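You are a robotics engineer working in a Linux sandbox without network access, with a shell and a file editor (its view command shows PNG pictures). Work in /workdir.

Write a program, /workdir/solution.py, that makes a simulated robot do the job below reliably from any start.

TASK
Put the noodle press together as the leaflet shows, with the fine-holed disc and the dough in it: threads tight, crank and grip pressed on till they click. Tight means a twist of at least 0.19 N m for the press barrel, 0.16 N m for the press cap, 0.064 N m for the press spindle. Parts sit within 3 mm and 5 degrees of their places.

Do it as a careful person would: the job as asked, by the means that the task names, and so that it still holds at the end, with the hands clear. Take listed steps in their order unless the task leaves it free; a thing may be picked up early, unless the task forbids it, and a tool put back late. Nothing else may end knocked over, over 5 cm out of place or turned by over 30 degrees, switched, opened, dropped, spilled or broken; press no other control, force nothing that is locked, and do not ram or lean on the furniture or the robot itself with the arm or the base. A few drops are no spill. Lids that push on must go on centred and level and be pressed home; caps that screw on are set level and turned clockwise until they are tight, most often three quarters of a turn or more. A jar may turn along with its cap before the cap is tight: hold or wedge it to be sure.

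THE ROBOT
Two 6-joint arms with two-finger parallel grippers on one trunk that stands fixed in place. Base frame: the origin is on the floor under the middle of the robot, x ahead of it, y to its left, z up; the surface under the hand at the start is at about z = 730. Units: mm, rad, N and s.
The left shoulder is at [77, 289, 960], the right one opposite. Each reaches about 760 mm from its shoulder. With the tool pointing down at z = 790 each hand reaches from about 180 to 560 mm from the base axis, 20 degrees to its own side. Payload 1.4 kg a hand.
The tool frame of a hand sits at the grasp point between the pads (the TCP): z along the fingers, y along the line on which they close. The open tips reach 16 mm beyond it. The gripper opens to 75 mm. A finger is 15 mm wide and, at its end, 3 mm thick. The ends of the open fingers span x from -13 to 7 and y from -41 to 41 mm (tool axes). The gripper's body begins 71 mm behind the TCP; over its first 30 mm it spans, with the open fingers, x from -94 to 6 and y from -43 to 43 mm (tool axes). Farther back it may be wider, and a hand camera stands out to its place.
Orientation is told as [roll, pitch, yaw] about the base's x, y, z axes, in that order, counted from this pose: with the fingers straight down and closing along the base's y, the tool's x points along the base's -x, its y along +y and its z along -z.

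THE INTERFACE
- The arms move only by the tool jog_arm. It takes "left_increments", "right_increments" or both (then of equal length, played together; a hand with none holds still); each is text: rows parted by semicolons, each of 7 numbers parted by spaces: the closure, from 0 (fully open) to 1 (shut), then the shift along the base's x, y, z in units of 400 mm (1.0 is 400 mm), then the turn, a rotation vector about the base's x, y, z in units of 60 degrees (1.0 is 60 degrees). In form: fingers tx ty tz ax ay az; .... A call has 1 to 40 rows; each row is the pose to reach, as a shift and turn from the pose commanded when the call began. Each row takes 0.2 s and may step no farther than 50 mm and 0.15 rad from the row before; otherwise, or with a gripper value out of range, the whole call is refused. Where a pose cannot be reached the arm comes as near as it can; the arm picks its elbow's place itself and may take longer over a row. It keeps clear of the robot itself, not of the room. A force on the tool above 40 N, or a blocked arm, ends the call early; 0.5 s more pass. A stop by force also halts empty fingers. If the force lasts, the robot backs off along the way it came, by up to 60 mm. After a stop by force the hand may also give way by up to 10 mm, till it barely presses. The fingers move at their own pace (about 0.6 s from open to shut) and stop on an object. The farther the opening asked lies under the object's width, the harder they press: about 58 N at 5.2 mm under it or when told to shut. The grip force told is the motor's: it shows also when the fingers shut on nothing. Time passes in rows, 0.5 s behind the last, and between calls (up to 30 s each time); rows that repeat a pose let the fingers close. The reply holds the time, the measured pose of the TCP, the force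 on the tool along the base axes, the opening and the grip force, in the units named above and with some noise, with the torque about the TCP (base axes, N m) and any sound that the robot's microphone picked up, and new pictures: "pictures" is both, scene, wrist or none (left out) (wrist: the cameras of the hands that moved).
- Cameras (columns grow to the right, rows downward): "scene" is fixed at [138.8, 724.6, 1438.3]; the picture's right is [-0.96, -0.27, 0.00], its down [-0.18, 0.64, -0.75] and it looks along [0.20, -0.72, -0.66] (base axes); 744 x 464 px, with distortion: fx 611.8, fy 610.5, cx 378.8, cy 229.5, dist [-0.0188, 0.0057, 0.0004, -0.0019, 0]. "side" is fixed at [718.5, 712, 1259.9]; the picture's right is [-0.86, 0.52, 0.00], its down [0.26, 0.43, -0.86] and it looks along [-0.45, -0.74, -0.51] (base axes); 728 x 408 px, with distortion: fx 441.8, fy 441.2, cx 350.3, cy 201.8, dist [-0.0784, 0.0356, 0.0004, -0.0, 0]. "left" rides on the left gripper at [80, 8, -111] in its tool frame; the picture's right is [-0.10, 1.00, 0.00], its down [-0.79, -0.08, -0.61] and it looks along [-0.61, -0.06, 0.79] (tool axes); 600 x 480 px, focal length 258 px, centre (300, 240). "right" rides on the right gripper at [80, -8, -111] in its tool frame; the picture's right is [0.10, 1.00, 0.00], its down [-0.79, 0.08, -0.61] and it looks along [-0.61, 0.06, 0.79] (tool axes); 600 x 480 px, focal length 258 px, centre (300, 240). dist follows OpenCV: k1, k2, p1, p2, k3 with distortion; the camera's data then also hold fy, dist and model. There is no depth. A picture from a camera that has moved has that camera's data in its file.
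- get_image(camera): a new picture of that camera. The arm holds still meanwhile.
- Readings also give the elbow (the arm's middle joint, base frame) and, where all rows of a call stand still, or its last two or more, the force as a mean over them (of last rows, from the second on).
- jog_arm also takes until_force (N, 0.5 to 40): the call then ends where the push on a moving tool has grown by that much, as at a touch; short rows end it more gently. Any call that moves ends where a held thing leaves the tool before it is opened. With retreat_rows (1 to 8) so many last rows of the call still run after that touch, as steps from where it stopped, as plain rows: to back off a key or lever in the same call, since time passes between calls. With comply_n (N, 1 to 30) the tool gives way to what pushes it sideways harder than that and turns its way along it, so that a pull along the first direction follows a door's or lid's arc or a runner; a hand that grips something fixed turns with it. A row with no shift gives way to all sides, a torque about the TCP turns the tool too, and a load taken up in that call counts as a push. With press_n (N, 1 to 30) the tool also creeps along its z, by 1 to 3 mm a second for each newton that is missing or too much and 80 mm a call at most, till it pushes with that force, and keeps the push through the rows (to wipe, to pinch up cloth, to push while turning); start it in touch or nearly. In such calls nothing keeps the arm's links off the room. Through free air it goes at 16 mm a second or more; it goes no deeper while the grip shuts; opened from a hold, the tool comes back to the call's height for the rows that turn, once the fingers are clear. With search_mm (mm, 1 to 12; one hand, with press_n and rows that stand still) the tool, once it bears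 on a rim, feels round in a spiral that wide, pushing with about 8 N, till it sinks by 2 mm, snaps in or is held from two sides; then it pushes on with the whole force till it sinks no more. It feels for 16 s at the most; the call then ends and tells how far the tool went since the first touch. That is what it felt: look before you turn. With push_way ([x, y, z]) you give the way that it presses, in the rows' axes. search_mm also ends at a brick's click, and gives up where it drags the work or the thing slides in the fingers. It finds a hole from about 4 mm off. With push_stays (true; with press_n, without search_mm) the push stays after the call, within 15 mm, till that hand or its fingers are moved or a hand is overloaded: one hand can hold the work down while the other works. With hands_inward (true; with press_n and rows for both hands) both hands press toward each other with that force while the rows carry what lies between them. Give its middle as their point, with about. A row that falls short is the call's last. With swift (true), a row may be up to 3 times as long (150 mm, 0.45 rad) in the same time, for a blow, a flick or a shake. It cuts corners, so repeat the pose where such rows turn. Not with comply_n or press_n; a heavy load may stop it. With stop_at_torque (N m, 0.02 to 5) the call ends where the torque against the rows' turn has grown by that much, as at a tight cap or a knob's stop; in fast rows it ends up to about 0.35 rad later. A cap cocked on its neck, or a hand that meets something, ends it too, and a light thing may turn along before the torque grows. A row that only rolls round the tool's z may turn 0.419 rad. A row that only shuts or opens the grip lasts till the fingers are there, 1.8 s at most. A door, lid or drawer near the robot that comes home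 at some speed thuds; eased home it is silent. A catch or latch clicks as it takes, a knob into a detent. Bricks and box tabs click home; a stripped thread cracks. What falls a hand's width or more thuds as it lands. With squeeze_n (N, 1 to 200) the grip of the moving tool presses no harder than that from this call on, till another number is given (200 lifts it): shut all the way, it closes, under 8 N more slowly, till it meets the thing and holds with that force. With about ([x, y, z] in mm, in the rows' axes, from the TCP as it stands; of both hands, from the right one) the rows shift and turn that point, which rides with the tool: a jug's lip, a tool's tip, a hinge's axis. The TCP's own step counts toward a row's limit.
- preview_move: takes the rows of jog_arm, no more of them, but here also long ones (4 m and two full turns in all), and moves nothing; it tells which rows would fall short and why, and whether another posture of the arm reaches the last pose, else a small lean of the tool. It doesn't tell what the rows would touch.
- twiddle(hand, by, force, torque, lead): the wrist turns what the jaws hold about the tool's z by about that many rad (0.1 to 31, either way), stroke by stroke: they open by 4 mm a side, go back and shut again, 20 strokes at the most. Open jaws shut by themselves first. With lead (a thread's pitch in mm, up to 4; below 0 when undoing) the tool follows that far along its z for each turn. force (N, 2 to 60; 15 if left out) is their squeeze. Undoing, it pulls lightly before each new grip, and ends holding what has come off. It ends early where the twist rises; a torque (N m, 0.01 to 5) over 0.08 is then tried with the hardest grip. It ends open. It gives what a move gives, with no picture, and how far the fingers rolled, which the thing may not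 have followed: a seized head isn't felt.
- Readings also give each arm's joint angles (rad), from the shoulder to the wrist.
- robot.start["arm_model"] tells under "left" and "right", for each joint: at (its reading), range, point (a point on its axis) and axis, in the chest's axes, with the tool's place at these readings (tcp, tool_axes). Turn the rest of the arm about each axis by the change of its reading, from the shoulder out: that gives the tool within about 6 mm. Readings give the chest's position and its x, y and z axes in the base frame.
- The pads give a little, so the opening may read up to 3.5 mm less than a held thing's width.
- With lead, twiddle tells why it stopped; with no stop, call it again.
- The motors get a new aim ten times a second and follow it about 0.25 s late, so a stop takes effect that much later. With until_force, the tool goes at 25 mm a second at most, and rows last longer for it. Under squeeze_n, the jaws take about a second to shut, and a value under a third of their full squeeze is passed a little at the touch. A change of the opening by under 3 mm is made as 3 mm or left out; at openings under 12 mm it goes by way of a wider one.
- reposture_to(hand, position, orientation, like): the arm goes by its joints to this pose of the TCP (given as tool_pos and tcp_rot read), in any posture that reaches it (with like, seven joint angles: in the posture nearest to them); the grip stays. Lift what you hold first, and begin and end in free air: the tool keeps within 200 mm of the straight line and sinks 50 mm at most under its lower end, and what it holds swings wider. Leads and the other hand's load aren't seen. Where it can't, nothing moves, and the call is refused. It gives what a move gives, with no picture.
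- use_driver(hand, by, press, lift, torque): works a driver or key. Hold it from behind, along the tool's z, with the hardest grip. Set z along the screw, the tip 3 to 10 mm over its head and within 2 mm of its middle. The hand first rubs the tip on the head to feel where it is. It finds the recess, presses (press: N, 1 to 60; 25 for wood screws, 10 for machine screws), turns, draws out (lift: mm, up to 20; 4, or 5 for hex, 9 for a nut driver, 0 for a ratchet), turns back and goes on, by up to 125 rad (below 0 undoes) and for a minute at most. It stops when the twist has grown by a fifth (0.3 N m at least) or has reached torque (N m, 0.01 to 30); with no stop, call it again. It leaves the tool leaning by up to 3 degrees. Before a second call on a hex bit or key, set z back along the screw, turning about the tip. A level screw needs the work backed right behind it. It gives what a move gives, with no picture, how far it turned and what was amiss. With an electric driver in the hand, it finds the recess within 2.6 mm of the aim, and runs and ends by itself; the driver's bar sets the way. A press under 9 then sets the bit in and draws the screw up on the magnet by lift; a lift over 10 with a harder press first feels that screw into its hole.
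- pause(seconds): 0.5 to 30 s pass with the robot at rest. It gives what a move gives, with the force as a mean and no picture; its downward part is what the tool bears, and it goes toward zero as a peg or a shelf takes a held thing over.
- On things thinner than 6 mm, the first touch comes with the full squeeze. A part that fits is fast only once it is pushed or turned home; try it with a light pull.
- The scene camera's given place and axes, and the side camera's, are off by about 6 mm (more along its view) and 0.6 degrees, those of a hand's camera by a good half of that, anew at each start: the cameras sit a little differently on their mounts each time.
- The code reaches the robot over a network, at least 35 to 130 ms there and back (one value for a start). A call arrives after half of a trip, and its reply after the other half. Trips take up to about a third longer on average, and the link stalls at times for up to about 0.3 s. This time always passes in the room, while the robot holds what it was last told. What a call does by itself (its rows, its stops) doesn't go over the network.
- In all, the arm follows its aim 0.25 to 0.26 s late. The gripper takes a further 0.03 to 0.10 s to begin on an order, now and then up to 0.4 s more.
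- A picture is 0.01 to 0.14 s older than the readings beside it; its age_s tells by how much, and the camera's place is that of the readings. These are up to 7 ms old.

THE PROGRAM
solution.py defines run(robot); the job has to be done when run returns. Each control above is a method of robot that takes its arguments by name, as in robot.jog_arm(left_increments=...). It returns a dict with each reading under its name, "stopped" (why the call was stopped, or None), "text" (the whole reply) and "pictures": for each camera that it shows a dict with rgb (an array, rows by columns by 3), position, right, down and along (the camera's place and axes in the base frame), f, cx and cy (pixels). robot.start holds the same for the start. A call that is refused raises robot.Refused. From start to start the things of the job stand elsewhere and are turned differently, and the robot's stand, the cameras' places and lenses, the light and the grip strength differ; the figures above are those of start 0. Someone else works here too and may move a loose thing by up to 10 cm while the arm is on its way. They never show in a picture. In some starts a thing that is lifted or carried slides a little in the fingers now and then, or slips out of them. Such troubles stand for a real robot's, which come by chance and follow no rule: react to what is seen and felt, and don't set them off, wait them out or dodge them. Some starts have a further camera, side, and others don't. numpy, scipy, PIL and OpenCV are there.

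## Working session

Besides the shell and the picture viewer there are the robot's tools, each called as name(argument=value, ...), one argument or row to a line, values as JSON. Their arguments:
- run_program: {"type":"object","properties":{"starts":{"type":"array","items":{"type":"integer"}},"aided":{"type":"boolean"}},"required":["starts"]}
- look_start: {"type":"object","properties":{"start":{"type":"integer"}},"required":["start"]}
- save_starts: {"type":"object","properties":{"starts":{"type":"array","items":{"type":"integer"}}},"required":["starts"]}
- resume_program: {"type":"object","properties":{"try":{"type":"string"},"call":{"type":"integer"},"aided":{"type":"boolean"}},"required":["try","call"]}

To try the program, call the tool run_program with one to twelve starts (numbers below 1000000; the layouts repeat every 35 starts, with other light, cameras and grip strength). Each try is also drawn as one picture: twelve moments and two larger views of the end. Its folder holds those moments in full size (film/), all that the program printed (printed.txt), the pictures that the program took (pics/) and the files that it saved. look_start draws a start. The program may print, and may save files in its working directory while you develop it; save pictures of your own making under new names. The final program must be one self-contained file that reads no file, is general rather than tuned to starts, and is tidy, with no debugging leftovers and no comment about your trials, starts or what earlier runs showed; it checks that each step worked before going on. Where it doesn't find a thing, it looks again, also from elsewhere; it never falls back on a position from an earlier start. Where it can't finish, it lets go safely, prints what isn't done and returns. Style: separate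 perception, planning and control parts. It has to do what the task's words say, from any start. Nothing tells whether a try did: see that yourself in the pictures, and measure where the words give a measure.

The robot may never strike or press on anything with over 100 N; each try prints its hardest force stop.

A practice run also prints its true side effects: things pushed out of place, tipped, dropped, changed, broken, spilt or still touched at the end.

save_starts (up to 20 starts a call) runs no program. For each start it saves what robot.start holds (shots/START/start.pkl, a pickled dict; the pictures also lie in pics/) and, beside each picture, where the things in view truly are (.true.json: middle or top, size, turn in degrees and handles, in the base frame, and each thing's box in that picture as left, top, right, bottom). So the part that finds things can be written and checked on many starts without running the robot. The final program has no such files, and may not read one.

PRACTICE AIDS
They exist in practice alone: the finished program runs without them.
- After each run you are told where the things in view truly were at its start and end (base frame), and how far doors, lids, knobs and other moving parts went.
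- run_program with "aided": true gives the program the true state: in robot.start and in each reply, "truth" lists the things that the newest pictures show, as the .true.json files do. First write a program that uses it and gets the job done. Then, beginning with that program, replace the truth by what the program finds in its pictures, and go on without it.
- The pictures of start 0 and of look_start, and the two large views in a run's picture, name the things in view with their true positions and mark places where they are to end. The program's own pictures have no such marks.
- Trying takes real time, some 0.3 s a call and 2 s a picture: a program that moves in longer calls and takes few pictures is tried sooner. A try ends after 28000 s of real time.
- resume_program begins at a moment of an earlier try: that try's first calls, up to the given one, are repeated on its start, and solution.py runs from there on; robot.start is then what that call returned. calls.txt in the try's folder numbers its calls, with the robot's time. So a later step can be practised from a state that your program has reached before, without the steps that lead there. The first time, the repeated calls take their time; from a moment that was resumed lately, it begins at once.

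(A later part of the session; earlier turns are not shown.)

```bash
cd /workdir && ls && ls src dev runs && wc -l src/*
```

```text
dev
pics
runs
shots
solution.py
src
start0
dev:
an1.py
an2.py
an3.py
an4.pkl
an4.py
an5.py
an6.pkl
an6.py
an7.py
build.py
collect1.py
fing.py
kin.py
lay.py
lib.py
mont.py
s006.pkl
t1.py
t2.py
v

runs:
003_start0
004_start0
004_start7
005_start0
006_start0

src:
00_head.py
10_geometry.py
15_shapes.py
20_sight.py
   11 src/00_head.py
  188 src/10_geometry.py
  162 src/15_shapes.py
  291 src/20_sight.py
  652 total
```

```bash
cd /workdir && cat src/00_head.py src/10_geometry.py src/15_shapes.py
```

```text
"""Puts the noodle press together with a two-armed robot.

Lengths are in mm, angles in rad, forces in N. A pose is a 4x4 matrix in the base frame.
"""
from dataclasses import dataclass, field

import cv2
import numpy as np
from scipy import ndimage
from scipy.optimize import least_squares, linear_sum_assignment
from scipy.spatial.transform import Rotation
# =============================================================================
# Geometry
# =============================================================================

X, Y, Z = np.eye(3)
FINGERS_DOWN = np.diag([-1.0, 1.0, -1.0])


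def unit(v):
    v = np.asarray(v, float)
    return v / (np.linalg.norm(v, axis=-1, keepdims=True) + 1e-12)


def wrap(angle, period=2 * np.pi):
    return (angle + period / 2) % period - period / 2


def turn(vector):
    """Rotation matrices for rotation vectors (any leading shape)."""
    v = np.asarray(vector, float)
    angle = np.linalg.norm(v, axis=-1)[..., None, None]
    k = np.zeros(v.shape[:-1] + (3, 3))
    k[..., 2, 1], k[..., 0, 2], k[..., 1, 0] = np.moveaxis(unit(v), -1, 0)
    k -= np.swapaxes(k, -1, -2).copy()
    return np.eye(3) + np.sin(angle) * k + (1 - np.cos(angle)) * (k @ k)


def turn_vector(rotation):
    return Rotation.from_matrix(rotation).as_rotvec()


def turn_onto(a, b):
    """The smallest rotation that takes direction a to direction b."""
    a, b = unit(a), unit(b)
    axis = np.cross(a, b)
    if np.linalg.norm(axis) < 1e-9:
        axis = np.cross(a, X if abs(a[0]) < 0.9 else Y)
    return turn(unit(axis) * angle_between(a, b))


def angle_between(a, b):
    return float(np.arccos(np.clip(unit(a) @ unit(b), -1, 1)))


def heading(v):
    return np.arctan2(v[..., 1], v[..., 0])


def level(angle):
    """The horizontal direction with this heading."""
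    return np.stack([np.cos(angle), np.sin(angle), np.zeros_like(angle)], -1)


def pose(position=(0, 0, 0), rotation=np.eye(3)):
    position = np.asarray(position, float)
    out = np.zeros(np.broadcast_shapes(position.shape[:-1], rotation.shape[:-2]) + (4, 4))
    out[..., :3, :3], out[..., :3, 3], out[..., 3, 3] = rotation, position, 1
    return out


def inverse(T):
    back = np.swapaxes(T[..., :3, :3], -1, -2)
    return pose(-np.einsum("...ij,...j->...i", back, T[..., :3, 3]), back)


def place(T, points):
    """Points (n, 3) given in the frame(s) T, in the outer frame."""
    return points @ np.swapaxes(T[..., :3, :3], -1, -2) + T[..., None, :3, 3]


def shifted(T, offset):
    return pose(T[..., :3, 3] + offset, T[..., :3, :3])


def turned(T, vector, about):
    """The pose T turned about a point of the outer frame."""
    rotation = turn(vector)
    return pose(about - rotation @ np.asarray(about, float), rotation) @ T


def nudged(T, step):
    """The pose T after a shift and turn (6 numbers) in its own axes."""
    return T @ pose(step[..., :3], turn(step[..., 3:]))


def blend(A, B, shares):
    """Poses on the straight way from A to B."""
    shares = np.asarray(shares, float)[:, None]
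    spin = turn(shares * turn_vector(B[:3, :3] @ A[:3, :3].T))
    return pose(A[:3, 3] + shares * (B[:3, 3] - A[:3, 3]), spin @ A[:3, :3])


def gap(A, B):
    """Distance and angle between two poses."""
    return (float(np.linalg.norm(A[:3, 3] - B[:3, 3])),
            float(np.linalg.norm(turn_vector(A[:3, :3] @ B[:3, :3].T))))


def hand_axes(yaw, pitch=0.0):
    """Tool axes with the fingers leaning by pitch toward the heading yaw, jaws level."""
    yaw, pitch = np.broadcast_arrays(np.asarray(yaw, float), np.asarray(pitch, float))
    return turn(yaw[..., None] * Z) @ turn(-pitch[..., None] * Y) @ FINGERS_DOWN


class Chain:
    """Forward and inverse kinematics of one arm, from the robot's description of it."""

    MOVING = [0, 1, 3, 4, 5, 6]
    LINK_KG = np.array([0.0, 1.4, 1.0, 0.45, 0.35, 0.7])

    def __init__(self, start, side):
        model = start["arm_model"][side]
        chest = np.array(start["chest position"])
        self.zero = np.array(model["at"])[self.MOVING]
        self.low, self.high = np.array(model["range"])[self.MOVING].T
        self.points = np.array(model["point"])[self.MOVING] + chest
        self.axes = unit(np.array(model["axis"])[self.MOVING])
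        tool_axes = Rotation.from_matrix(np.array(model["tool_axes"]).T).as_matrix()
        self.tool = pose(np.array(model["tcp"]) + chest, tool_axes)
        self.base = self.points[0]
        along = (self.points[4] - self.points[5]) @ self.axes[5]
        self.wrist = self.points[5] + along * self.axes[5]

    def links(self, q):
        """How each link has moved from the described posture: (..., 6, 4, 4)."""
        spin = turn((np.asarray(q) - self.zero)[..., None] * self.axes)
        out = pose(self.points - np.einsum("...ij,...j->...i", spin, self.points), spin)
        for j in range(1, 6):
            out[..., j, :, :] = out[..., j - 1, :, :] @ out[..., j, :, :]
        return out

    def fk(self, q):
        return self.links(q)[..., 5, :, :] @ self.tool

    def joints(self, q):
        """A point on each joint's axis, the axes, and the tool's pose."""
        links = self.links(q)
        spin = links[..., :3, :3]
        return (np.einsum("...ij,...j->...i", spin, self.points) + links[..., :3, 3],
                np.einsum("...ij,...j->...i", spin, self.axes), links[..., 5, :, :] @ self.tool)

    def gravity(self, q, load=0.0):
        """Torques (N m) of the arm's weight and of a downward load (N) at the TCP."""
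        points, axes, tool = self.joints(q)
        ends = np.concatenate([points[..., 1:, :], (points[..., 5, :] + 60 * tool[..., :3, 2])[..., None, :]], -2)
        weights = 9.81 * self.LINK_KG
        moment = np.cumsum((weights[:, None] * (points + ends) / 2)[..., ::-1, :], -2)[..., ::-1, :]
        moment = moment + np.asarray(load)[..., None, None] * tool[..., None, :3, 3]
        carried = np.cumsum(weights[::-1])[::-1] + np.asarray(load)[..., None]
        return 1e-3 * np.sum(axes * np.cross(moment - carried[..., None] * points, -Z), -1)

    def ik(self, T):
        """Joint angles for tool poses, elbow up; NaN where the arm is too short."""
        def about(axis, a, b):
            return np.arctan2(np.cross(a, b) @ axis, np.sum(a * b, -1) - (a @ axis) * (b @ axis))

        def rotated(axis, angle, v):
            return np.einsum("...ij,...j->...i", turn(angle[..., None] * axis), v)

        def in_range(j, angle):
            middle = (self.low[j] + self.high[j]) / 2 - self.zero[j]
            return middle + wrap(angle - middle)

        a, p = self.axes, self.points
        n = a[1]
        motion = T @ inverse(self.tool)
        wrist = place(motion, self.wrist[None])[..., 0, :]
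        t1 = in_range(0, about(a[0], self.wrist - p[0], wrist - p[0]))
        wrist = p[0] + rotated(a[0], -t1, wrist - p[0])
        rest = turn(-t1[..., None] * a[0]) @ motion[..., :3, :3]
        roll_axis = rest @ a[5]
        peak = np.arctan2(n @ np.cross(a[4], a[5]), n @ a[5])
        t5 = peak - np.sign(peak) * np.arccos(np.clip(roll_axis @ n, -1, 1))
        pitch = about(n, rotated(a[4], t5, a[5]), roll_axis)
        roll = turn(-t5[..., None] * a[4]) @ turn(-pitch[..., None] * n) @ rest
        t6 = in_range(5, about(a[5], a[4], roll @ a[4]))
        reach = wrist - rotated(n, pitch, self.wrist - p[3]) - p[1]
        upper, fore = p[2] - p[1], p[3] - p[2]
        bend = about(n, upper, fore)
        lu, lf = np.linalg.norm(upper), np.linalg.norm(fore)
        with np.errstate(invalid="ignore"):
            t3 = np.arccos((np.sum(reach ** 2, -1) - lu ** 2 - lf ** 2) / (2 * lu * lf)) - bend
        t2 = about(n, upper + rotated(n, t3, fore), reach)
        return self.zero + np.stack([t1, t2, t3, in_range(3, pitch - t2 - t3), t5, t6], -1)

    def room(self, q):
        """The least distance (rad) of any joint to its end; -1 where there is no posture."""
        return np.nan_to_num(np.minimum(q - self.low, self.high - q).min(-1), nan=-1.0)
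# =============================================================================
# Shapes of the parts and of the hand
# =============================================================================

class Lathe:
    """A body of revolution about z, from its section: (radius, z) corners, anticlockwise."""

    GRID, RIM = 0.25, 12.0

    def __init__(self, section, at=np.eye(4)):
        self.section, self.at = np.array(section, float), at
        a, b = self.section, np.roll(self.section, -1, 0)
        self.origin = np.array([0.0, a[:, 1].min() - self.RIM])
        self.span = a.max(0) + self.RIM - self.origin
        r, z = np.meshgrid(*[np.arange(0, s + self.GRID, self.GRID) for s in self.span], indexing="ij")
        cells = np.stack([np.maximum(r, 1e-3), z], -1) + self.origin
        nearest, inside = np.full(r.shape, np.inf), np.zeros(r.shape, bool)
        for p, q in zip(a, b):
            if p[0] == 0 and q[0] == 0:
                continue
            share = np.clip((cells - p) @ (q - p) / ((q - p) @ (q - p)), 0, 1)
            nearest = np.minimum(nearest, np.linalg.norm(cells - p - share[..., None] * (q - p), axis=-1))
            if p[1] != q[1]:
                crossing = p[0] + (cells[..., 1] - p[1]) * (q[0] - p[0]) / (q[1] - p[1])
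                inside ^= ((p[1] > cells[..., 1]) != (q[1] > cells[..., 1])) & (cells[..., 0] < crossing)
        self.table = np.where(inside, -nearest, nearest).astype(np.float32)

    def distance(self, points):
        cell = np.stack([np.hypot(points[..., 0], points[..., 1]), points[..., 2]], -1) - self.origin
        near = np.clip(cell, 0, self.span)
        i, j = np.moveaxis(np.rint(near / self.GRID - 1e-3).astype(int), -1, 0)
        return self.table[i, j] + np.linalg.norm(cell - near, axis=-1)

    def edges(self, eye, step):
        """Points and tangents on the creases and on the outline seen from eye."""
        points, tangents = [], []
        for before, corner, after in zip(np.roll(self.section, 1, 0), self.section, np.roll(self.section, -1, 0)):
            if corner[0] > 0:
                angles = np.linspace(0, 2 * np.pi, max(12, int(2 * np.pi * corner[0] / step)), endpoint=False)
                points.append(corner[0] * level(angles) + corner[1] * Z)
                tangents.append(level(angles + np.pi / 2))
            dr, dz = after - corner
            if dz <= 0:
                continue
            cosine = (corner[0] + dr / dz * (eye[2] - corner[1])) / (np.hypot(eye[0], eye[1]) + 1e-9)
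            if abs(cosine) < 1:
                count = max(1, int(np.hypot(dr, dz) / step))
                shares = ((np.arange(count) + 0.5) / count)[:, None]
                for sign in (-1, 1):
                    out = level(heading(eye) + sign * np.arccos(cosine))
                    points.append((corner[0] + shares * dr) * out + (corner[1] + shares * dz) * Z)
                    tangents.append(np.tile(unit(dr * out + dz * Z), (count, 1)))
        return np.vstack(points), np.vstack(tangents)

    def corners(self):
        ring = level(np.linspace(0, 2 * np.pi, 24, endpoint=False))
        return np.vstack([r * ring + z * Z for r, z in self.section])


class Block:
    """A box between two corners."""

    def __init__(self, low, high, at=np.eye(4)):
        self.low, self.high, self.at = np.array(low, float), np.array(high, float), at

    def distance(self, points):
        over = np.maximum(self.low - points, points - self.high)
        return np.linalg.norm(np.maximum(over, 0), axis=-1) + np.minimum(over.max(-1), 0)

    def corners(self):
        return np.array([np.where(pick, self.high, self.low) for pick in np.ndindex(2, 2, 2)])

    def edges(self, eye, step):
        points, tangents = [], []
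        for axis, way in enumerate(np.eye(3)):
            length = self.high[axis] - self.low[axis]
            count = max(2, int(length / step))
            for corner in self.corners():
                if corner[axis] == self.low[axis]:
                    points.append(corner + np.outer((np.arange(count) + 0.5) / count * length, way))
                    tangents.append(np.tile(way, (count, 1)))
        return np.vstack(points), np.vstack(tangents)


class Shape:
    """A thing's form: the union of some solids, less some holes."""

    def __init__(self, *solids, holes=(), colour=None):
        self.solids, self.holes, self.colour = solids, holes, colour
        self.corners = np.vstack([place(solid.at, solid.corners()) for solid in solids])
        self.middle = (self.corners.min(0) + self.corners.max(0)) / 2
        self.radius = np.linalg.norm(self.corners - self.middle, axis=1).max()

    def distance(self, points):
        """Signed distance of points in the shape's own frame."""
        def to(solid):
            return solid.distance((points - solid.at[:3, 3]) @ solid.at[:3, :3])

        out = np.min([to(solid) for solid in self.solids], 0)
        for hole in self.holes:
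            out = np.maximum(out, -to(hole))
        return out

    def blocks(self, starts, ways, lengths):
        """Which of the rays pass through the shape within their lengths."""
        hit = np.zeros(len(starts), bool)
        middle = np.sum((self.middle - starts) * ways, 1)
        along = np.maximum(0, middle - self.radius)
        last = np.minimum(lengths, middle + self.radius)
        live = np.flatnonzero(along < last)
        while len(live):
            room = self.distance(starts[live] + along[live, None] * ways[live])
            hit[live[room < -0.2]] = True
            along[live] += np.maximum(room, 0.8)
            live = live[(room >= -0.2) & (along[live] < last[live])]
        return hit

    def edges(self, eye, step):
        """Edges in sight from eye: points, their normals across the view, and whether on the outline.

        On the outline the normal points away from the shape.
        """
        points, tangents = [], []
        for solid in self.solids + tuple(self.holes):
            p, t = solid.edges(place(inverse(solid.at), eye[None])[0], step)
            points.append(place(solid.at, p))
            tangents.append(t @ solid.at[:3, :3].T)
        points, tangents = np.vstack(points), np.vstack(tangents)
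        ways = unit(eye - points)
        seen = np.abs(self.distance(points)) < 0.4
        seen &= ~self.blocks(points + 0.5 * ways, ways, np.inf)
        points, ways = points[seen], ways[seen]
        normals = unit(np.cross(tangents[seen], ways))
        eyes = np.tile(eye, (len(points), 1))
        covered = [self.blocks(eyes, unit(points + sign * 0.7 * normals - eye), np.inf) for sign in (1, -1)]
        normals[covered[0] & ~covered[1]] *= -1
        return points, normals, covered[0] != covered[1]


BOARD_TOP, TABLE_TOP = 742.0, 730.0
BOARD_HALF = np.array([180.0, 430.0])
ALONG_X = pose(rotation=turn(np.pi / 2 * Y))

# Each part's frame has its origin in the middle of its underside and z up, as the leaflet draws it.
SHAPES = {
    "ring": Shape(Lathe([(21, 0), (31, 0), (31, 19), (25.5, 19), (25.5, 6), (21, 6)]), colour="brass"),
    "handle": Shape(Lathe([(0, 46), (8, 46), (9.5, 56), (9.5, 121), (7, 131), (0, 131)], pose([0, 0, 9.5]) @ ALONG_X),
                    colour="wood"),
    "disc": Shape(Lathe([(0, 0), (24.5, 0), (24.5, 2), (0, 2)]), colour="brass"),
    "barrel": Shape(Lathe([(22, 0), (25, 0), (25, 110), (22, 110)]), colour="brass"),
    "dough": Shape(Lathe([(0, 0), (19, 0), (20.5, 2), (20.5, 80), (19, 82), (0, 82)]), colour="dough"),
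    "piston": Shape(Lathe([(0, 0), (21.5, 0), (21.5, 10), (8, 10), (8, 24), (0, 24)]), colour="brass"),
    "cap": Shape(Lathe([(25.5, 0), (29, 0), (29, 15), (10, 15), (10, 30), (5.5, 30), (5.5, 11), (25.5, 11)]),
                 colour="brass"),
    "spindle": Shape(Lathe([(0, 0), (5, 0), (5, 97), (11, 97), (11, 109), (0, 109)]),
                     Block([-4.5, -4.5, 109], [4.5, 4.5, 119]), colour="steel"),
    "block": Shape(Block([-17, -17, 0], [17, 17, 35]), colour="wood"),
    "crank": Shape(Block([-9.5, -9.5, 0], [9.5, 9.5, 10]), Block([9, -6, 0], [59.5, 6, 6]),
                   Lathe([(0, 6), (4, 6), (4, 28), (0, 28)], pose([53, 0, 0])),
                   holes=[Block([-4.7, -4.7, -0.01], [4.7, 4.7, 10.01])], colour="steel"),
    "grip": Shape(Lathe([(4.3, 0), (9, 0), (10.5, 3), (11.5, 27), (7, 35), (0, 35), (0, 23), (4.3, 23)]), colour="wood"),
}
```

```bash
cd /workdir && cat src/20_sight.py dev/build.py dev/lib.py dev/mont.py dev/lay.py dev/t2.py
```

```text
# =============================================================================
# Perception: pictures and the calibration of the arms
# =============================================================================

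SIDES = ("left", "right")
MIRROR = {"left": np.array([1.0, -1.0, 1.0]), "right": np.ones(3)}
FULL_OPENING = 75.0

# Edges of the open right hand's fingers as its camera sees them; the finger lies to their left.
FINGER_EDGES = np.array([[[8.1, 62.2, -59.5], [4.9, 41.2, 1.2]],
                         [[-12.6, 38.3, 12.4], [-49.1, 39.6, -33.6]],
                         [[7.0, -47.3, -19.0], [5.3, -61.6, -48.9]],
                         [[6.4, -42.0, 5.2], [6.6, -44.8, -11.5]],
                         [[-40.9, -39.6, -22.1], [-8.3, -37.4, 11.3]]])
# Corners (x, thickness, z) of a finger's tip and of its root.
FINGER_PIECES = ([(7, 0, 16), (-10, 0, 16), (7, 4, 16), (-10, 4, 16), (7, 0, -20), (-40, 0, -20), (7, 12, -20), (-40, 8, -20)],
                 [(7, 0, -20), (-40, 0, -20), (7, 12, -20), (-40, 8, -20), (7, 26, -48), (7, 26, -74), (7, 0, -74),
                  (-62, 0, -42), (-94, 0, -74), (-94, 26, -74)])
PALM = Block([-94, -66, -100], [8, 66, -55])


def sample(image, pixels):
    """The image's values at pixel positions of any shape (..., 2)."""
    flat = pixels.reshape(-1, 2).astype(np.float32)
    rows = np.pad(flat, ((0, -len(flat) % 1024), (0, 0))).reshape(-1, 1024, 2)
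    values = cv2.remap(image, rows, None, cv2.INTER_LINEAR, borderMode=cv2.BORDER_REPLICATE)
    return values.reshape((-1,) + image.shape[2:])[:len(flat)].reshape(pixels.shape[:-1] + image.shape[2:])


def peak_offset(values, index):
    """Where between its neighbours the peak at index lies, along the last axis."""
    index = np.clip(index, 1, values.shape[-1] - 2)
    a, b, c = (np.take_along_axis(values, (index + k)[..., None], -1)[..., 0] for k in (-1, 0, 1))
    return index + np.clip(0.5 * (a - c) / (a - 2 * b + c - 1e-9), -1, 1)


class Shot:
    """A picture of a hand camera, with the state of its arm."""

    def __init__(self, side, picture, q, lean, load, opening):
        self.side, self.q, self.lean, self.load, self.opening = side, q, lean, load, opening
        self.rgb = picture["rgb"]
        self.focal, self.centre = picture["f"], np.array([picture["cx"], picture["cy"]])
        self.slack = np.zeros(6)
        self.tool = self.camera = self.free = self._tones = None
        self.border = np.zeros((0, 4))

    def project(self, points, camera=None):
        camera = self.camera if camera is None else camera
        local = (points - camera[:3, 3]) @ camera[:3, :3]
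        return self.centre + self.focal * local[..., :2] / np.maximum(local[..., 2:], 1.0)

    def local_rays(self, pixels):
        return unit(np.concatenate([(pixels - self.centre) / self.focal, np.ones(pixels.shape[:-1] + (1,))], -1))

    def on_plane(self, pixels, height):
        """Where the rays of these pixels meet a level plane."""
        rays = self.local_rays(pixels) @ self.camera[:3, :3].T
        return self.camera[:3, 3] + rays * (height - self.camera[2, 3]) / np.minimum(rays[..., 2:], -1e-3)

    def sees(self, pixels):
        """Whether these pixels lie in the picture and clear of the hand."""
        return sample(self.free, pixels) > 0

    def mask_hand(self, mount):
        """Marks the pixels that the hand covers, and the picture's margin."""
        hand = np.zeros(self.rgb.shape[:2], np.uint8)
        pieces = [PALM.corners()]
        for sign in (-1, 1):
            pieces += [(np.array(piece) + self.opening / 2 * Y) * [1, sign, 1] for piece in FINGER_PIECES]
        for piece in pieces:
            cv2.fillConvexPoly(hand, cv2.convexHull(np.rint(self.project(piece, mount)).astype(np.int32)), 1)
        hand[int(self.project(PALM.corners(), mount)[:, 1].mean()):] = 1
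        self.free = 1 - cv2.dilate(hand, np.ones((7, 7), np.uint8))
        self.free[:3] = self.free[:, :3] = self.free[:, -3:] = 0

    @property
    def tones(self):
        """Colour against the board's: (linear picture, warmth, yellowness, brightness)."""
        if self._tones is None:
            image = cv2.GaussianBlur(self.rgb.astype(np.float32), (0, 0), 0.7) + 6
            warmth = np.log(image[..., 0] / image[..., 2])
            lit = (self.free > 0) & (image[..., 1] > 0.6 * np.median(image[self.free > 0][:, 1]))
            coolest = np.percentile(warmth[lit], 8)
            image /= np.median(image[lit & (warmth < coolest + 0.08)], 0)
            red, green, blue = np.moveaxis(np.log(image), -1, 0)
            self._tones = image, red - blue, green - 0.6 * red - 0.4 * blue, green
        return self._tones

    def forget_tones(self):
        self._tones = None

    def find_border(self):
        """Finds points where the blue board borders on the wooden table, with outward normals."""
        image, warmth, yellowness, brightness = self.tones
        blue = cv2.morphologyEx(((warmth < 0.3) & (brightness > -1.0)).astype(np.uint8), cv2.MORPH_OPEN, np.ones((3, 3)))
        outlines = [c[::4, 0] for c in cv2.findContours(blue, cv2.RETR_LIST, cv2.CHAIN_APPROX_NONE)[0] if len(c) > 60]
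        if not outlines:
            return
        pixels = np.vstack(outlines).astype(float)
        soft = cv2.GaussianBlur(blue.astype(np.float32), (0, 0), 2.5)
        normals = -unit(np.stack([sample(cv2.Sobel(soft, cv2.CV_32F, *d), pixels) for d in ((1, 0), (0, 1))], -1))
        steps = np.arange(-4, 5.1, 0.5)
        across = pixels[:, None] + steps[:, None] * normals[:, None]
        colours = sample(image, across)
        profile = colours[..., 2] - colours[..., 0]
        inner, outer = profile[:, :3].mean(1), profile[:, -3:].mean(1)
        share = np.clip((profile - outer[:, None]) / np.maximum(inner - outer, 1e-3)[:, None], 0, 1)
        edge = pixels + (steps[0] - 0.25 + 0.5 * share.sum(1))[:, None] * normals
        good = (self.sees(across).all(1) & (sample(warmth, pixels - 7 * normals) < 0.17)
                & (sample(warmth, across[:, -1]) > 0.55) & (sample(yellowness, across[:, -1]) < 0.05))
        self.border = np.c_[edge, normals][good]


class Calibration:
    """Where the hands truly are, given what the motors read, and where the board lies.

    An arm's error is a joint offset, a sag under gravity and a play against the way of its last motion
    (6 numbers each), and its camera's seat on the hand (6 more). All are fitted, with the board's place,
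    to the board's borders and the fingers' edges in the hand cameras' pictures.
    """

    EXPECTED = np.r_[np.zeros(6), np.array([0, 1, 1, 4, 4, 0, -2.8, -1, -0.3, -1.4, -1.7, -0.7]) * 1e-3, np.zeros(6)]
    SPREAD = np.r_[np.full(6, 0.03), np.array([0.1, 1.5, 3, 6, 8, 0.1] + [1.0] * 6) * 1e-3, [3.0] * 3, [0.005] * 3]
    SLACK = 0.002

    def __init__(self, start):
        self.chains = {side: Chain(start, side) for side in SIDES}
        self.errors = {side: self.EXPECTED.copy() for side in SIDES}
        self.seats, self.finger_pixels = {}, {}
        for side in SIDES:
            view = start["pictures"][side]
            axes = Rotation.from_matrix(np.array([view["right"], view["down"], view["along"]]).T).as_matrix()
            self.seats[side] = inverse(read_pose(start, side)) @ pose(view["position"], axes)
        self.board = None
        self.shots = []

    @property
    def board_pose(self):
        return pose([self.board[0], self.board[1], BOARD_TOP], turn(self.board[2] * Z))

    def mount(self, side, errors=None):
        seat = (self.errors[side] if errors is None else errors)[18:]
        return pose(self.seats[side][:3, 3] + seat[:3], turn(seat[3:]) @ self.seats[side][:3, :3])

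    def _terms(self, side, q, lean, load):
        gravity = self.chains[side].gravity(q, load)
        return np.stack(np.broadcast_arrays(np.ones(6), gravity, lean), -2)

    def bend(self, side, q, lean=0.0, load=0.0):
        """True joint angles less the motors' readings q."""
        return np.sum(self._terms(side, q, lean, load) * self.errors[side][:18].reshape(3, 6), -2)

    def locate(self, shot):
        true = shot.q + self.bend(shot.side, shot.q, shot.lean, shot.load) + shot.slack
        shot.tool = self.chains[shot.side].fk(true)
        shot.camera = shot.tool @ self.mount(shot.side)

    def add(self, shot):
        shot.mask_hand(self.mount(shot.side))
        shot.find_border()
        self.locate(shot)
        self.shots.append(shot)

    def measure_fingers(self, side):
        """Finds the open fingers' edges in the mean of the side's pictures."""
        shots = [s for s in self.shots if s.side == side and s.opening > FULL_OPENING - 1]
        grey = cv2.GaussianBlur(np.mean([s.rgb.mean(2) for s in shots], 0).astype(np.float32), (0, 0), 0.6)
        errors = self.errors[side]
        for reach in (14, 8, 4, 3):
            points, normals = self._finger_lines(side, errors, shots[0])
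            steps = np.arange(-reach, reach + 0.1, 0.5)
            profile = sample(grey, points[..., None, :] + steps[:, None] * normals[..., None, :])
            slope = np.gradient(profile, axis=-1)
            offsets = steps[0] + 0.5 * peak_offset(slope, slope.argmax(-1))
            self.finger_pixels[side] = (points + offsets[..., None] * normals, shots[0])

            def misfit(seat):
                return np.r_[self._finger_misfit(side, np.r_[errors[:18], seat]), seat / self.SPREAD[18:]]

            errors[18:] = least_squares(misfit, errors[18:], loss="soft_l1", x_scale=self.SPREAD[18:]).x
        for shot in shots:
            shot.mask_hand(self.mount(side))

    def _finger_lines(self, side, errors, shot):
        ends = shot.project(FINGER_EDGES * MIRROR[side], self.mount(side, errors))
        way = ends[:, 1:] - ends[:, :1]
        normals = unit(way[..., ::-1] * [-1, 1]) * MIRROR[side][1]
        return ends[:, :1] + np.linspace(0, 1, 12)[:, None] * way, normals

    def _finger_misfit(self, side, errors):
        pixels, shot = self.finger_pixels[side]
        points, normals = self._finger_lines(side, errors, shot)
        return np.sum((pixels - points) * normals, -1).ravel() / 1.5

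    def guess_board(self):
        """A first place for the board: the rectangle that holds most of the borders seen."""
        points, normals = [], []
        for shot in self.shots:
            here = shot.on_plane(shot.border[:, :2], BOARD_TOP)
            along = shot.on_plane(shot.border[:, :2] + shot.border[:, :1:-1] * [-1, 1], BOARD_TOP) - here
            near = np.linalg.norm(here - shot.camera[:3, 3], axis=1) < 650
            points.append(here[near, :2])
            normals.append(unit(np.cross(along, Z))[near, :2] * np.sign(np.linalg.det(shot.camera[:3, :3])) * -1)
        points, normals = np.vstack(points), np.vstack(normals)
        yaw = np.angle(np.sum(np.exp(4j * heading(normals)))) / 4
        axes = turn(yaw * Z)[:2, :2]
        points, normals = points @ axes, normals @ axes
        middle = []
        for k in range(2):
            on = np.abs(normals[:, k]) > 0.95
            votes = points[on, k] - np.sign(normals[on, k]) * BOARD_HALF[k]
            support = np.exp(-0.5 * ((votes[:, None] - votes) / 25) ** 2).sum(1)
            middle.append(votes[support.argmax()])
        self.board = np.r_[axes @ middle, yaw]

    def _border_misfit(self, shot, camera, board, which=None):
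        """Distances (pixels) of the shot's border points from the board's four borders, or from one each."""
        local = inverse(pose([board[0], board[1], BOARD_TOP], turn(board[2] * Z))) @ camera
        outward = np.array([X, -X, Y, -Y])
        on_border = outward * np.repeat(BOARD_HALF, 2)[:, None]
        beyond = np.sum((local[:3, 3] - on_border) * outward, 1) > 0
        on_border[beyond, 2] = TABLE_TOP - BOARD_TOP
        planes = unit(np.cross(np.cross(Z, outward), local[:3, 3] - on_border)) @ local[:3, :3]
        misfit = shot.focal * shot.local_rays(shot.border[:, :2]) @ planes.T
        if which is None:
            return np.where(shot.border[:, 2:] @ unit(planes[:, :2]).T > 0.9, np.abs(misfit), np.inf)
        return misfit[np.arange(len(misfit)), which]

    def _shot_equations(self, shot, gate):
        """Normal equations of one shot in (its joint angles, its camera's seat, the board)."""
        apart = self._border_misfit(shot, shot.camera, self.board)
        which = apart.argmin(1)
        used = apart.min(1) < gate
        true = shot.q + self.bend(shot.side, shot.q, shot.lean, shot.load) + shot.slack
        misfit = self._border_misfit(shot, shot.camera, self.board, which)[used]
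        tiny, errors = 1e-5, self.errors[shot.side]
        cameras = list(self.chains[shot.side].fk(true + tiny * np.eye(6)) @ self.mount(shot.side))
        cameras += [shot.tool @ self.mount(shot.side, errors + step) for step in tiny * np.eye(24)[18:]]
        moved = [self._border_misfit(shot, camera, self.board, which) for camera in cameras]
        moved += [self._border_misfit(shot, shot.camera, self.board + step, which) for step in tiny * np.eye(3)]
        slopes = (np.array(moved).T[used] - misfit[:, None]) / tiny
        weights = 1 / (1 + (4 * misfit / gate) ** 2) / max(1.0, gate / 4) ** 2
        return slopes.T @ (slopes * weights[:, None]), slopes.T @ (weights * misfit), misfit

    def solve(self, gates):
        """Refits everything, counting border points within each gate (pixels) in turn.

        Returns, for each side, how many points agree in the end.
        """
        spread = np.r_[self.SPREAD, self.SPREAD, 300, 300, 0.3]
        for gate in gates:
            state = np.r_[[self.errors[side] - self.EXPECTED for side in SIDES]].ravel()
            normal, pull = np.diag(spread ** -2.0), np.r_[state, 0, 0, 0] / spread ** 2
            follow, agreeing = [], dict.fromkeys(SIDES, 0)
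            for shot in self.shots:
                if len(shot.border) < 8:
                    continue
                H, g, misfit = self._shot_equations(shot, gate)
                agreeing[shot.side] += int(np.sum(np.abs(misfit) < 1))
                first = 24 * SIDES.index(shot.side)
                spreads = np.zeros((15, 51))
                spreads[:6, first:first + 18] = np.hstack([np.diag(t) for t in self._terms(shot.side, shot.q, shot.lean, shot.load)])
                spreads[6:12, first + 18:first + 24], spreads[12:, 48:] = np.eye(6), np.eye(3)
                own = np.linalg.inv(H[:6, :6] + np.eye(6) / self.SLACK ** 2)
                own_pull, coupling = g[:6] + shot.slack / self.SLACK ** 2, H[:6] @ spreads
                normal += spreads.T @ H @ spreads - coupling.T @ own @ coupling
                pull += spreads.T @ g - coupling.T @ own @ own_pull
                follow.append((shot, own, own_pull, coupling))
            for side in self.finger_pixels:
                first, errors = 24 * SIDES.index(side), self.errors[side]
                misfit = self._finger_misfit(side, errors)
                slopes = np.array([self._finger_misfit(side, errors + step) - misfit for step in 1e-5 * np.eye(24)]).T / 1e-5
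                weights = 1 / (1 + (2 * misfit) ** 2)
                normal[first:first + 24, first:first + 24] += slopes.T @ (slopes * weights[:, None])
                pull[first:first + 24] += slopes.T @ (weights * misfit)
            step = -np.linalg.solve(normal, pull)
            self.errors["left"] += step[:24]
            self.errors["right"] += step[24:48]
            self.board += step[48:]
            self.covariance = np.linalg.inv(normal)
            for shot, own, own_pull, coupling in follow:
                shot.slack = shot.slack - own @ (own_pull + coupling @ step)
            for shot in self.shots:
                self.locate(shot)
        return agreeing


def read_pose(reply, side):
    """The tool's pose as the motors tell it."""
    return pose(reply[side + "_tool_pos"], Rotation.from_euler("xyz", reply[side + "_tcp_rot"]).as_matrix() @ FINGERS_DOWN)
import sys,glob
def source(extra=None,upto='9'):
    fs=[f for f in sorted(glob.glob('/workdir/src/*.py')) if f.split('/')[-1]<upto]
    s='\n\n\n'.join(open(f).read().strip('\n') for f in fs)+'\n'
    for e in extra or []: s+='\n\n'+open(e).read()
    return s
if __name__=='__main__':
    open('/workdir/solution.py','w').write(source(sys.argv[1:]))
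import sys,glob,pickle,os,json,time
sys.path.insert(0,'/workdir/dev')
for _f in sorted(glob.glob('/workdir/src/*.py')): exec(compile(open(_f).read(),_f,'exec'),globals())
np.set_printoptions(precision=2,suppress=True,linewidth=200)
import cv2,numpy as np,sys,glob,os
# usage: mont.py out cols scale files...   (hand pictures are turned upright)
def mont(files,cols=3,sc=1.0,out='/workdir/dev/v/a.jpg',crop=None,rot=True):
    ims=[]
    for f in files:
        im=cv2.imread(f)
        if crop: im=im[crop[1]:crop[3],crop[0]:crop[2]]
        if rot and ('left' in f or 'right' in f): im=cv2.rotate(im,cv2.ROTATE_180)
        im=cv2.resize(im,None,fx=sc,fy=sc,interpolation=cv2.INTER_CUBIC if sc>1 else cv2.INTER_AREA)
        if ims: im=cv2.resize(im,ims[0].shape[1::-1])
        cv2.putText(im,os.path.basename(f)[:-4],(3,14),0,0.5,(0,0,255),1); ims.append(im)
    while len(ims)%cols: ims.append(np.zeros_like(ims[0]))
    cv2.imwrite(out,np.vstack([np.hstack(ims[k:k+cols]) for k in range(0,len(ims),cols)]),[1,92])
if __name__=='__main__':
    run=glob.glob('/workdir/runs/%s*'%sys.argv[1])[0]
    fs=[]
    for a in sys.argv[4:]:
        fs+=sorted(glob.glob(run+'/pics/%03d_*.png'%int(a))) if a.isdigit() else sorted(glob.glob(run+'/'+a))
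    mont(fs,int(sys.argv[2]),float(sys.argv[3]))
import json,pickle,glob
import numpy as np
names=['press ring','fine-holed disc','star disc','ribbon disc','press barrel','dough roll','press piston','press cap','press spindle','press crank','wooden crank grip','blue parts board','noodle press leaflet']
def truth(s):
    T={}
    for f in glob.glob(f'/workdir/shots/{s}/pics/*.true.json'):
        for t in json.load(open(f))['things']: T[t['name']]=t
    return T
if __name__=='__main__':
  for n in names:
    print(n)
    for s in range(35):
        T=truth(s)
        t=T.get(n)
        if t: print('  ',s,t['centre'],t['size'],t['yaw'],t['tilt'],t['foot_top_z'],{k:v for k,v in t.items() if k not in('name','centre','size','yaw','tilt','foot_top_z','box')})
  allN=set()
  for s in range(35): allN|=set(truth(s))
  print(allN-set(names))
from lib import *
DB=np.array([5,14,10,12,7,8])*1e-3
def loadlog(run,cal=None):
    L=pickle.load(open(f'runs/{run}/log.pkl','rb')); cal=cal or Calibration(L[0]); out={}; prev={}
    for i,d in enumerate(L):
        for h in SIDES:
            ch=cal.chains[h]; q=(np.array(d[h+'_joint angles'])[ch.MOVING]+ch.ik(read_pose(d,h)))/2
            pq,lean=prev.get(h,(q,np.zeros(6))); lean=np.where(np.abs(q-pq)>.003,np.sign(q-pq),lean); prev[h]=q,lean
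            if h in d['pictures'] and i:
                c=dict(d['pictures'][h]); c['rgb']=cv2.imdecode(c['rgb'],1)[:,:,::-1].copy()
                s=Shot(h,c,q,lean,0.,d[h+'_grip_width']); cal.add(s); s.forget_tones(); out[i]=s
    return cal,out,L
if __name__=='__main__':
  for run in('004_start7','004_start0'):
    t=time.time(); cal,S,L=loadlog(run); print(time.time()-t)
    for h in SIDES: cal.measure_fingers(h); print(cal.errors[h][18:])
    cal.guess_board(); print(cal.board,[t['centre'] for t in L[0]['truth'] if 'board' in t['name']])
    t=time.time(); print(cal.solve((60,40,25,15,8,5,3,2,2)),time.time()-t,cal.board)
    for h in SIDES: print((cal.errors[h][:18]*1e3).round(1),cal.errors[h][18:21],cal.errors[h][21:]*1e3)
    print(np.std([s.slack for s in cal.shots],0)*1e3)
  cal,S,L=loadlog('006_start0',cal); print(cal.solve((10,5,3,2,2)),cal.board)
  for s in cal.shots: s.forget_tones()
  pickle.dump(({k:v.__dict__ for k,v in S.items()},cal.board,cal.errors),open('dev/s006.pkl','wb'))
```

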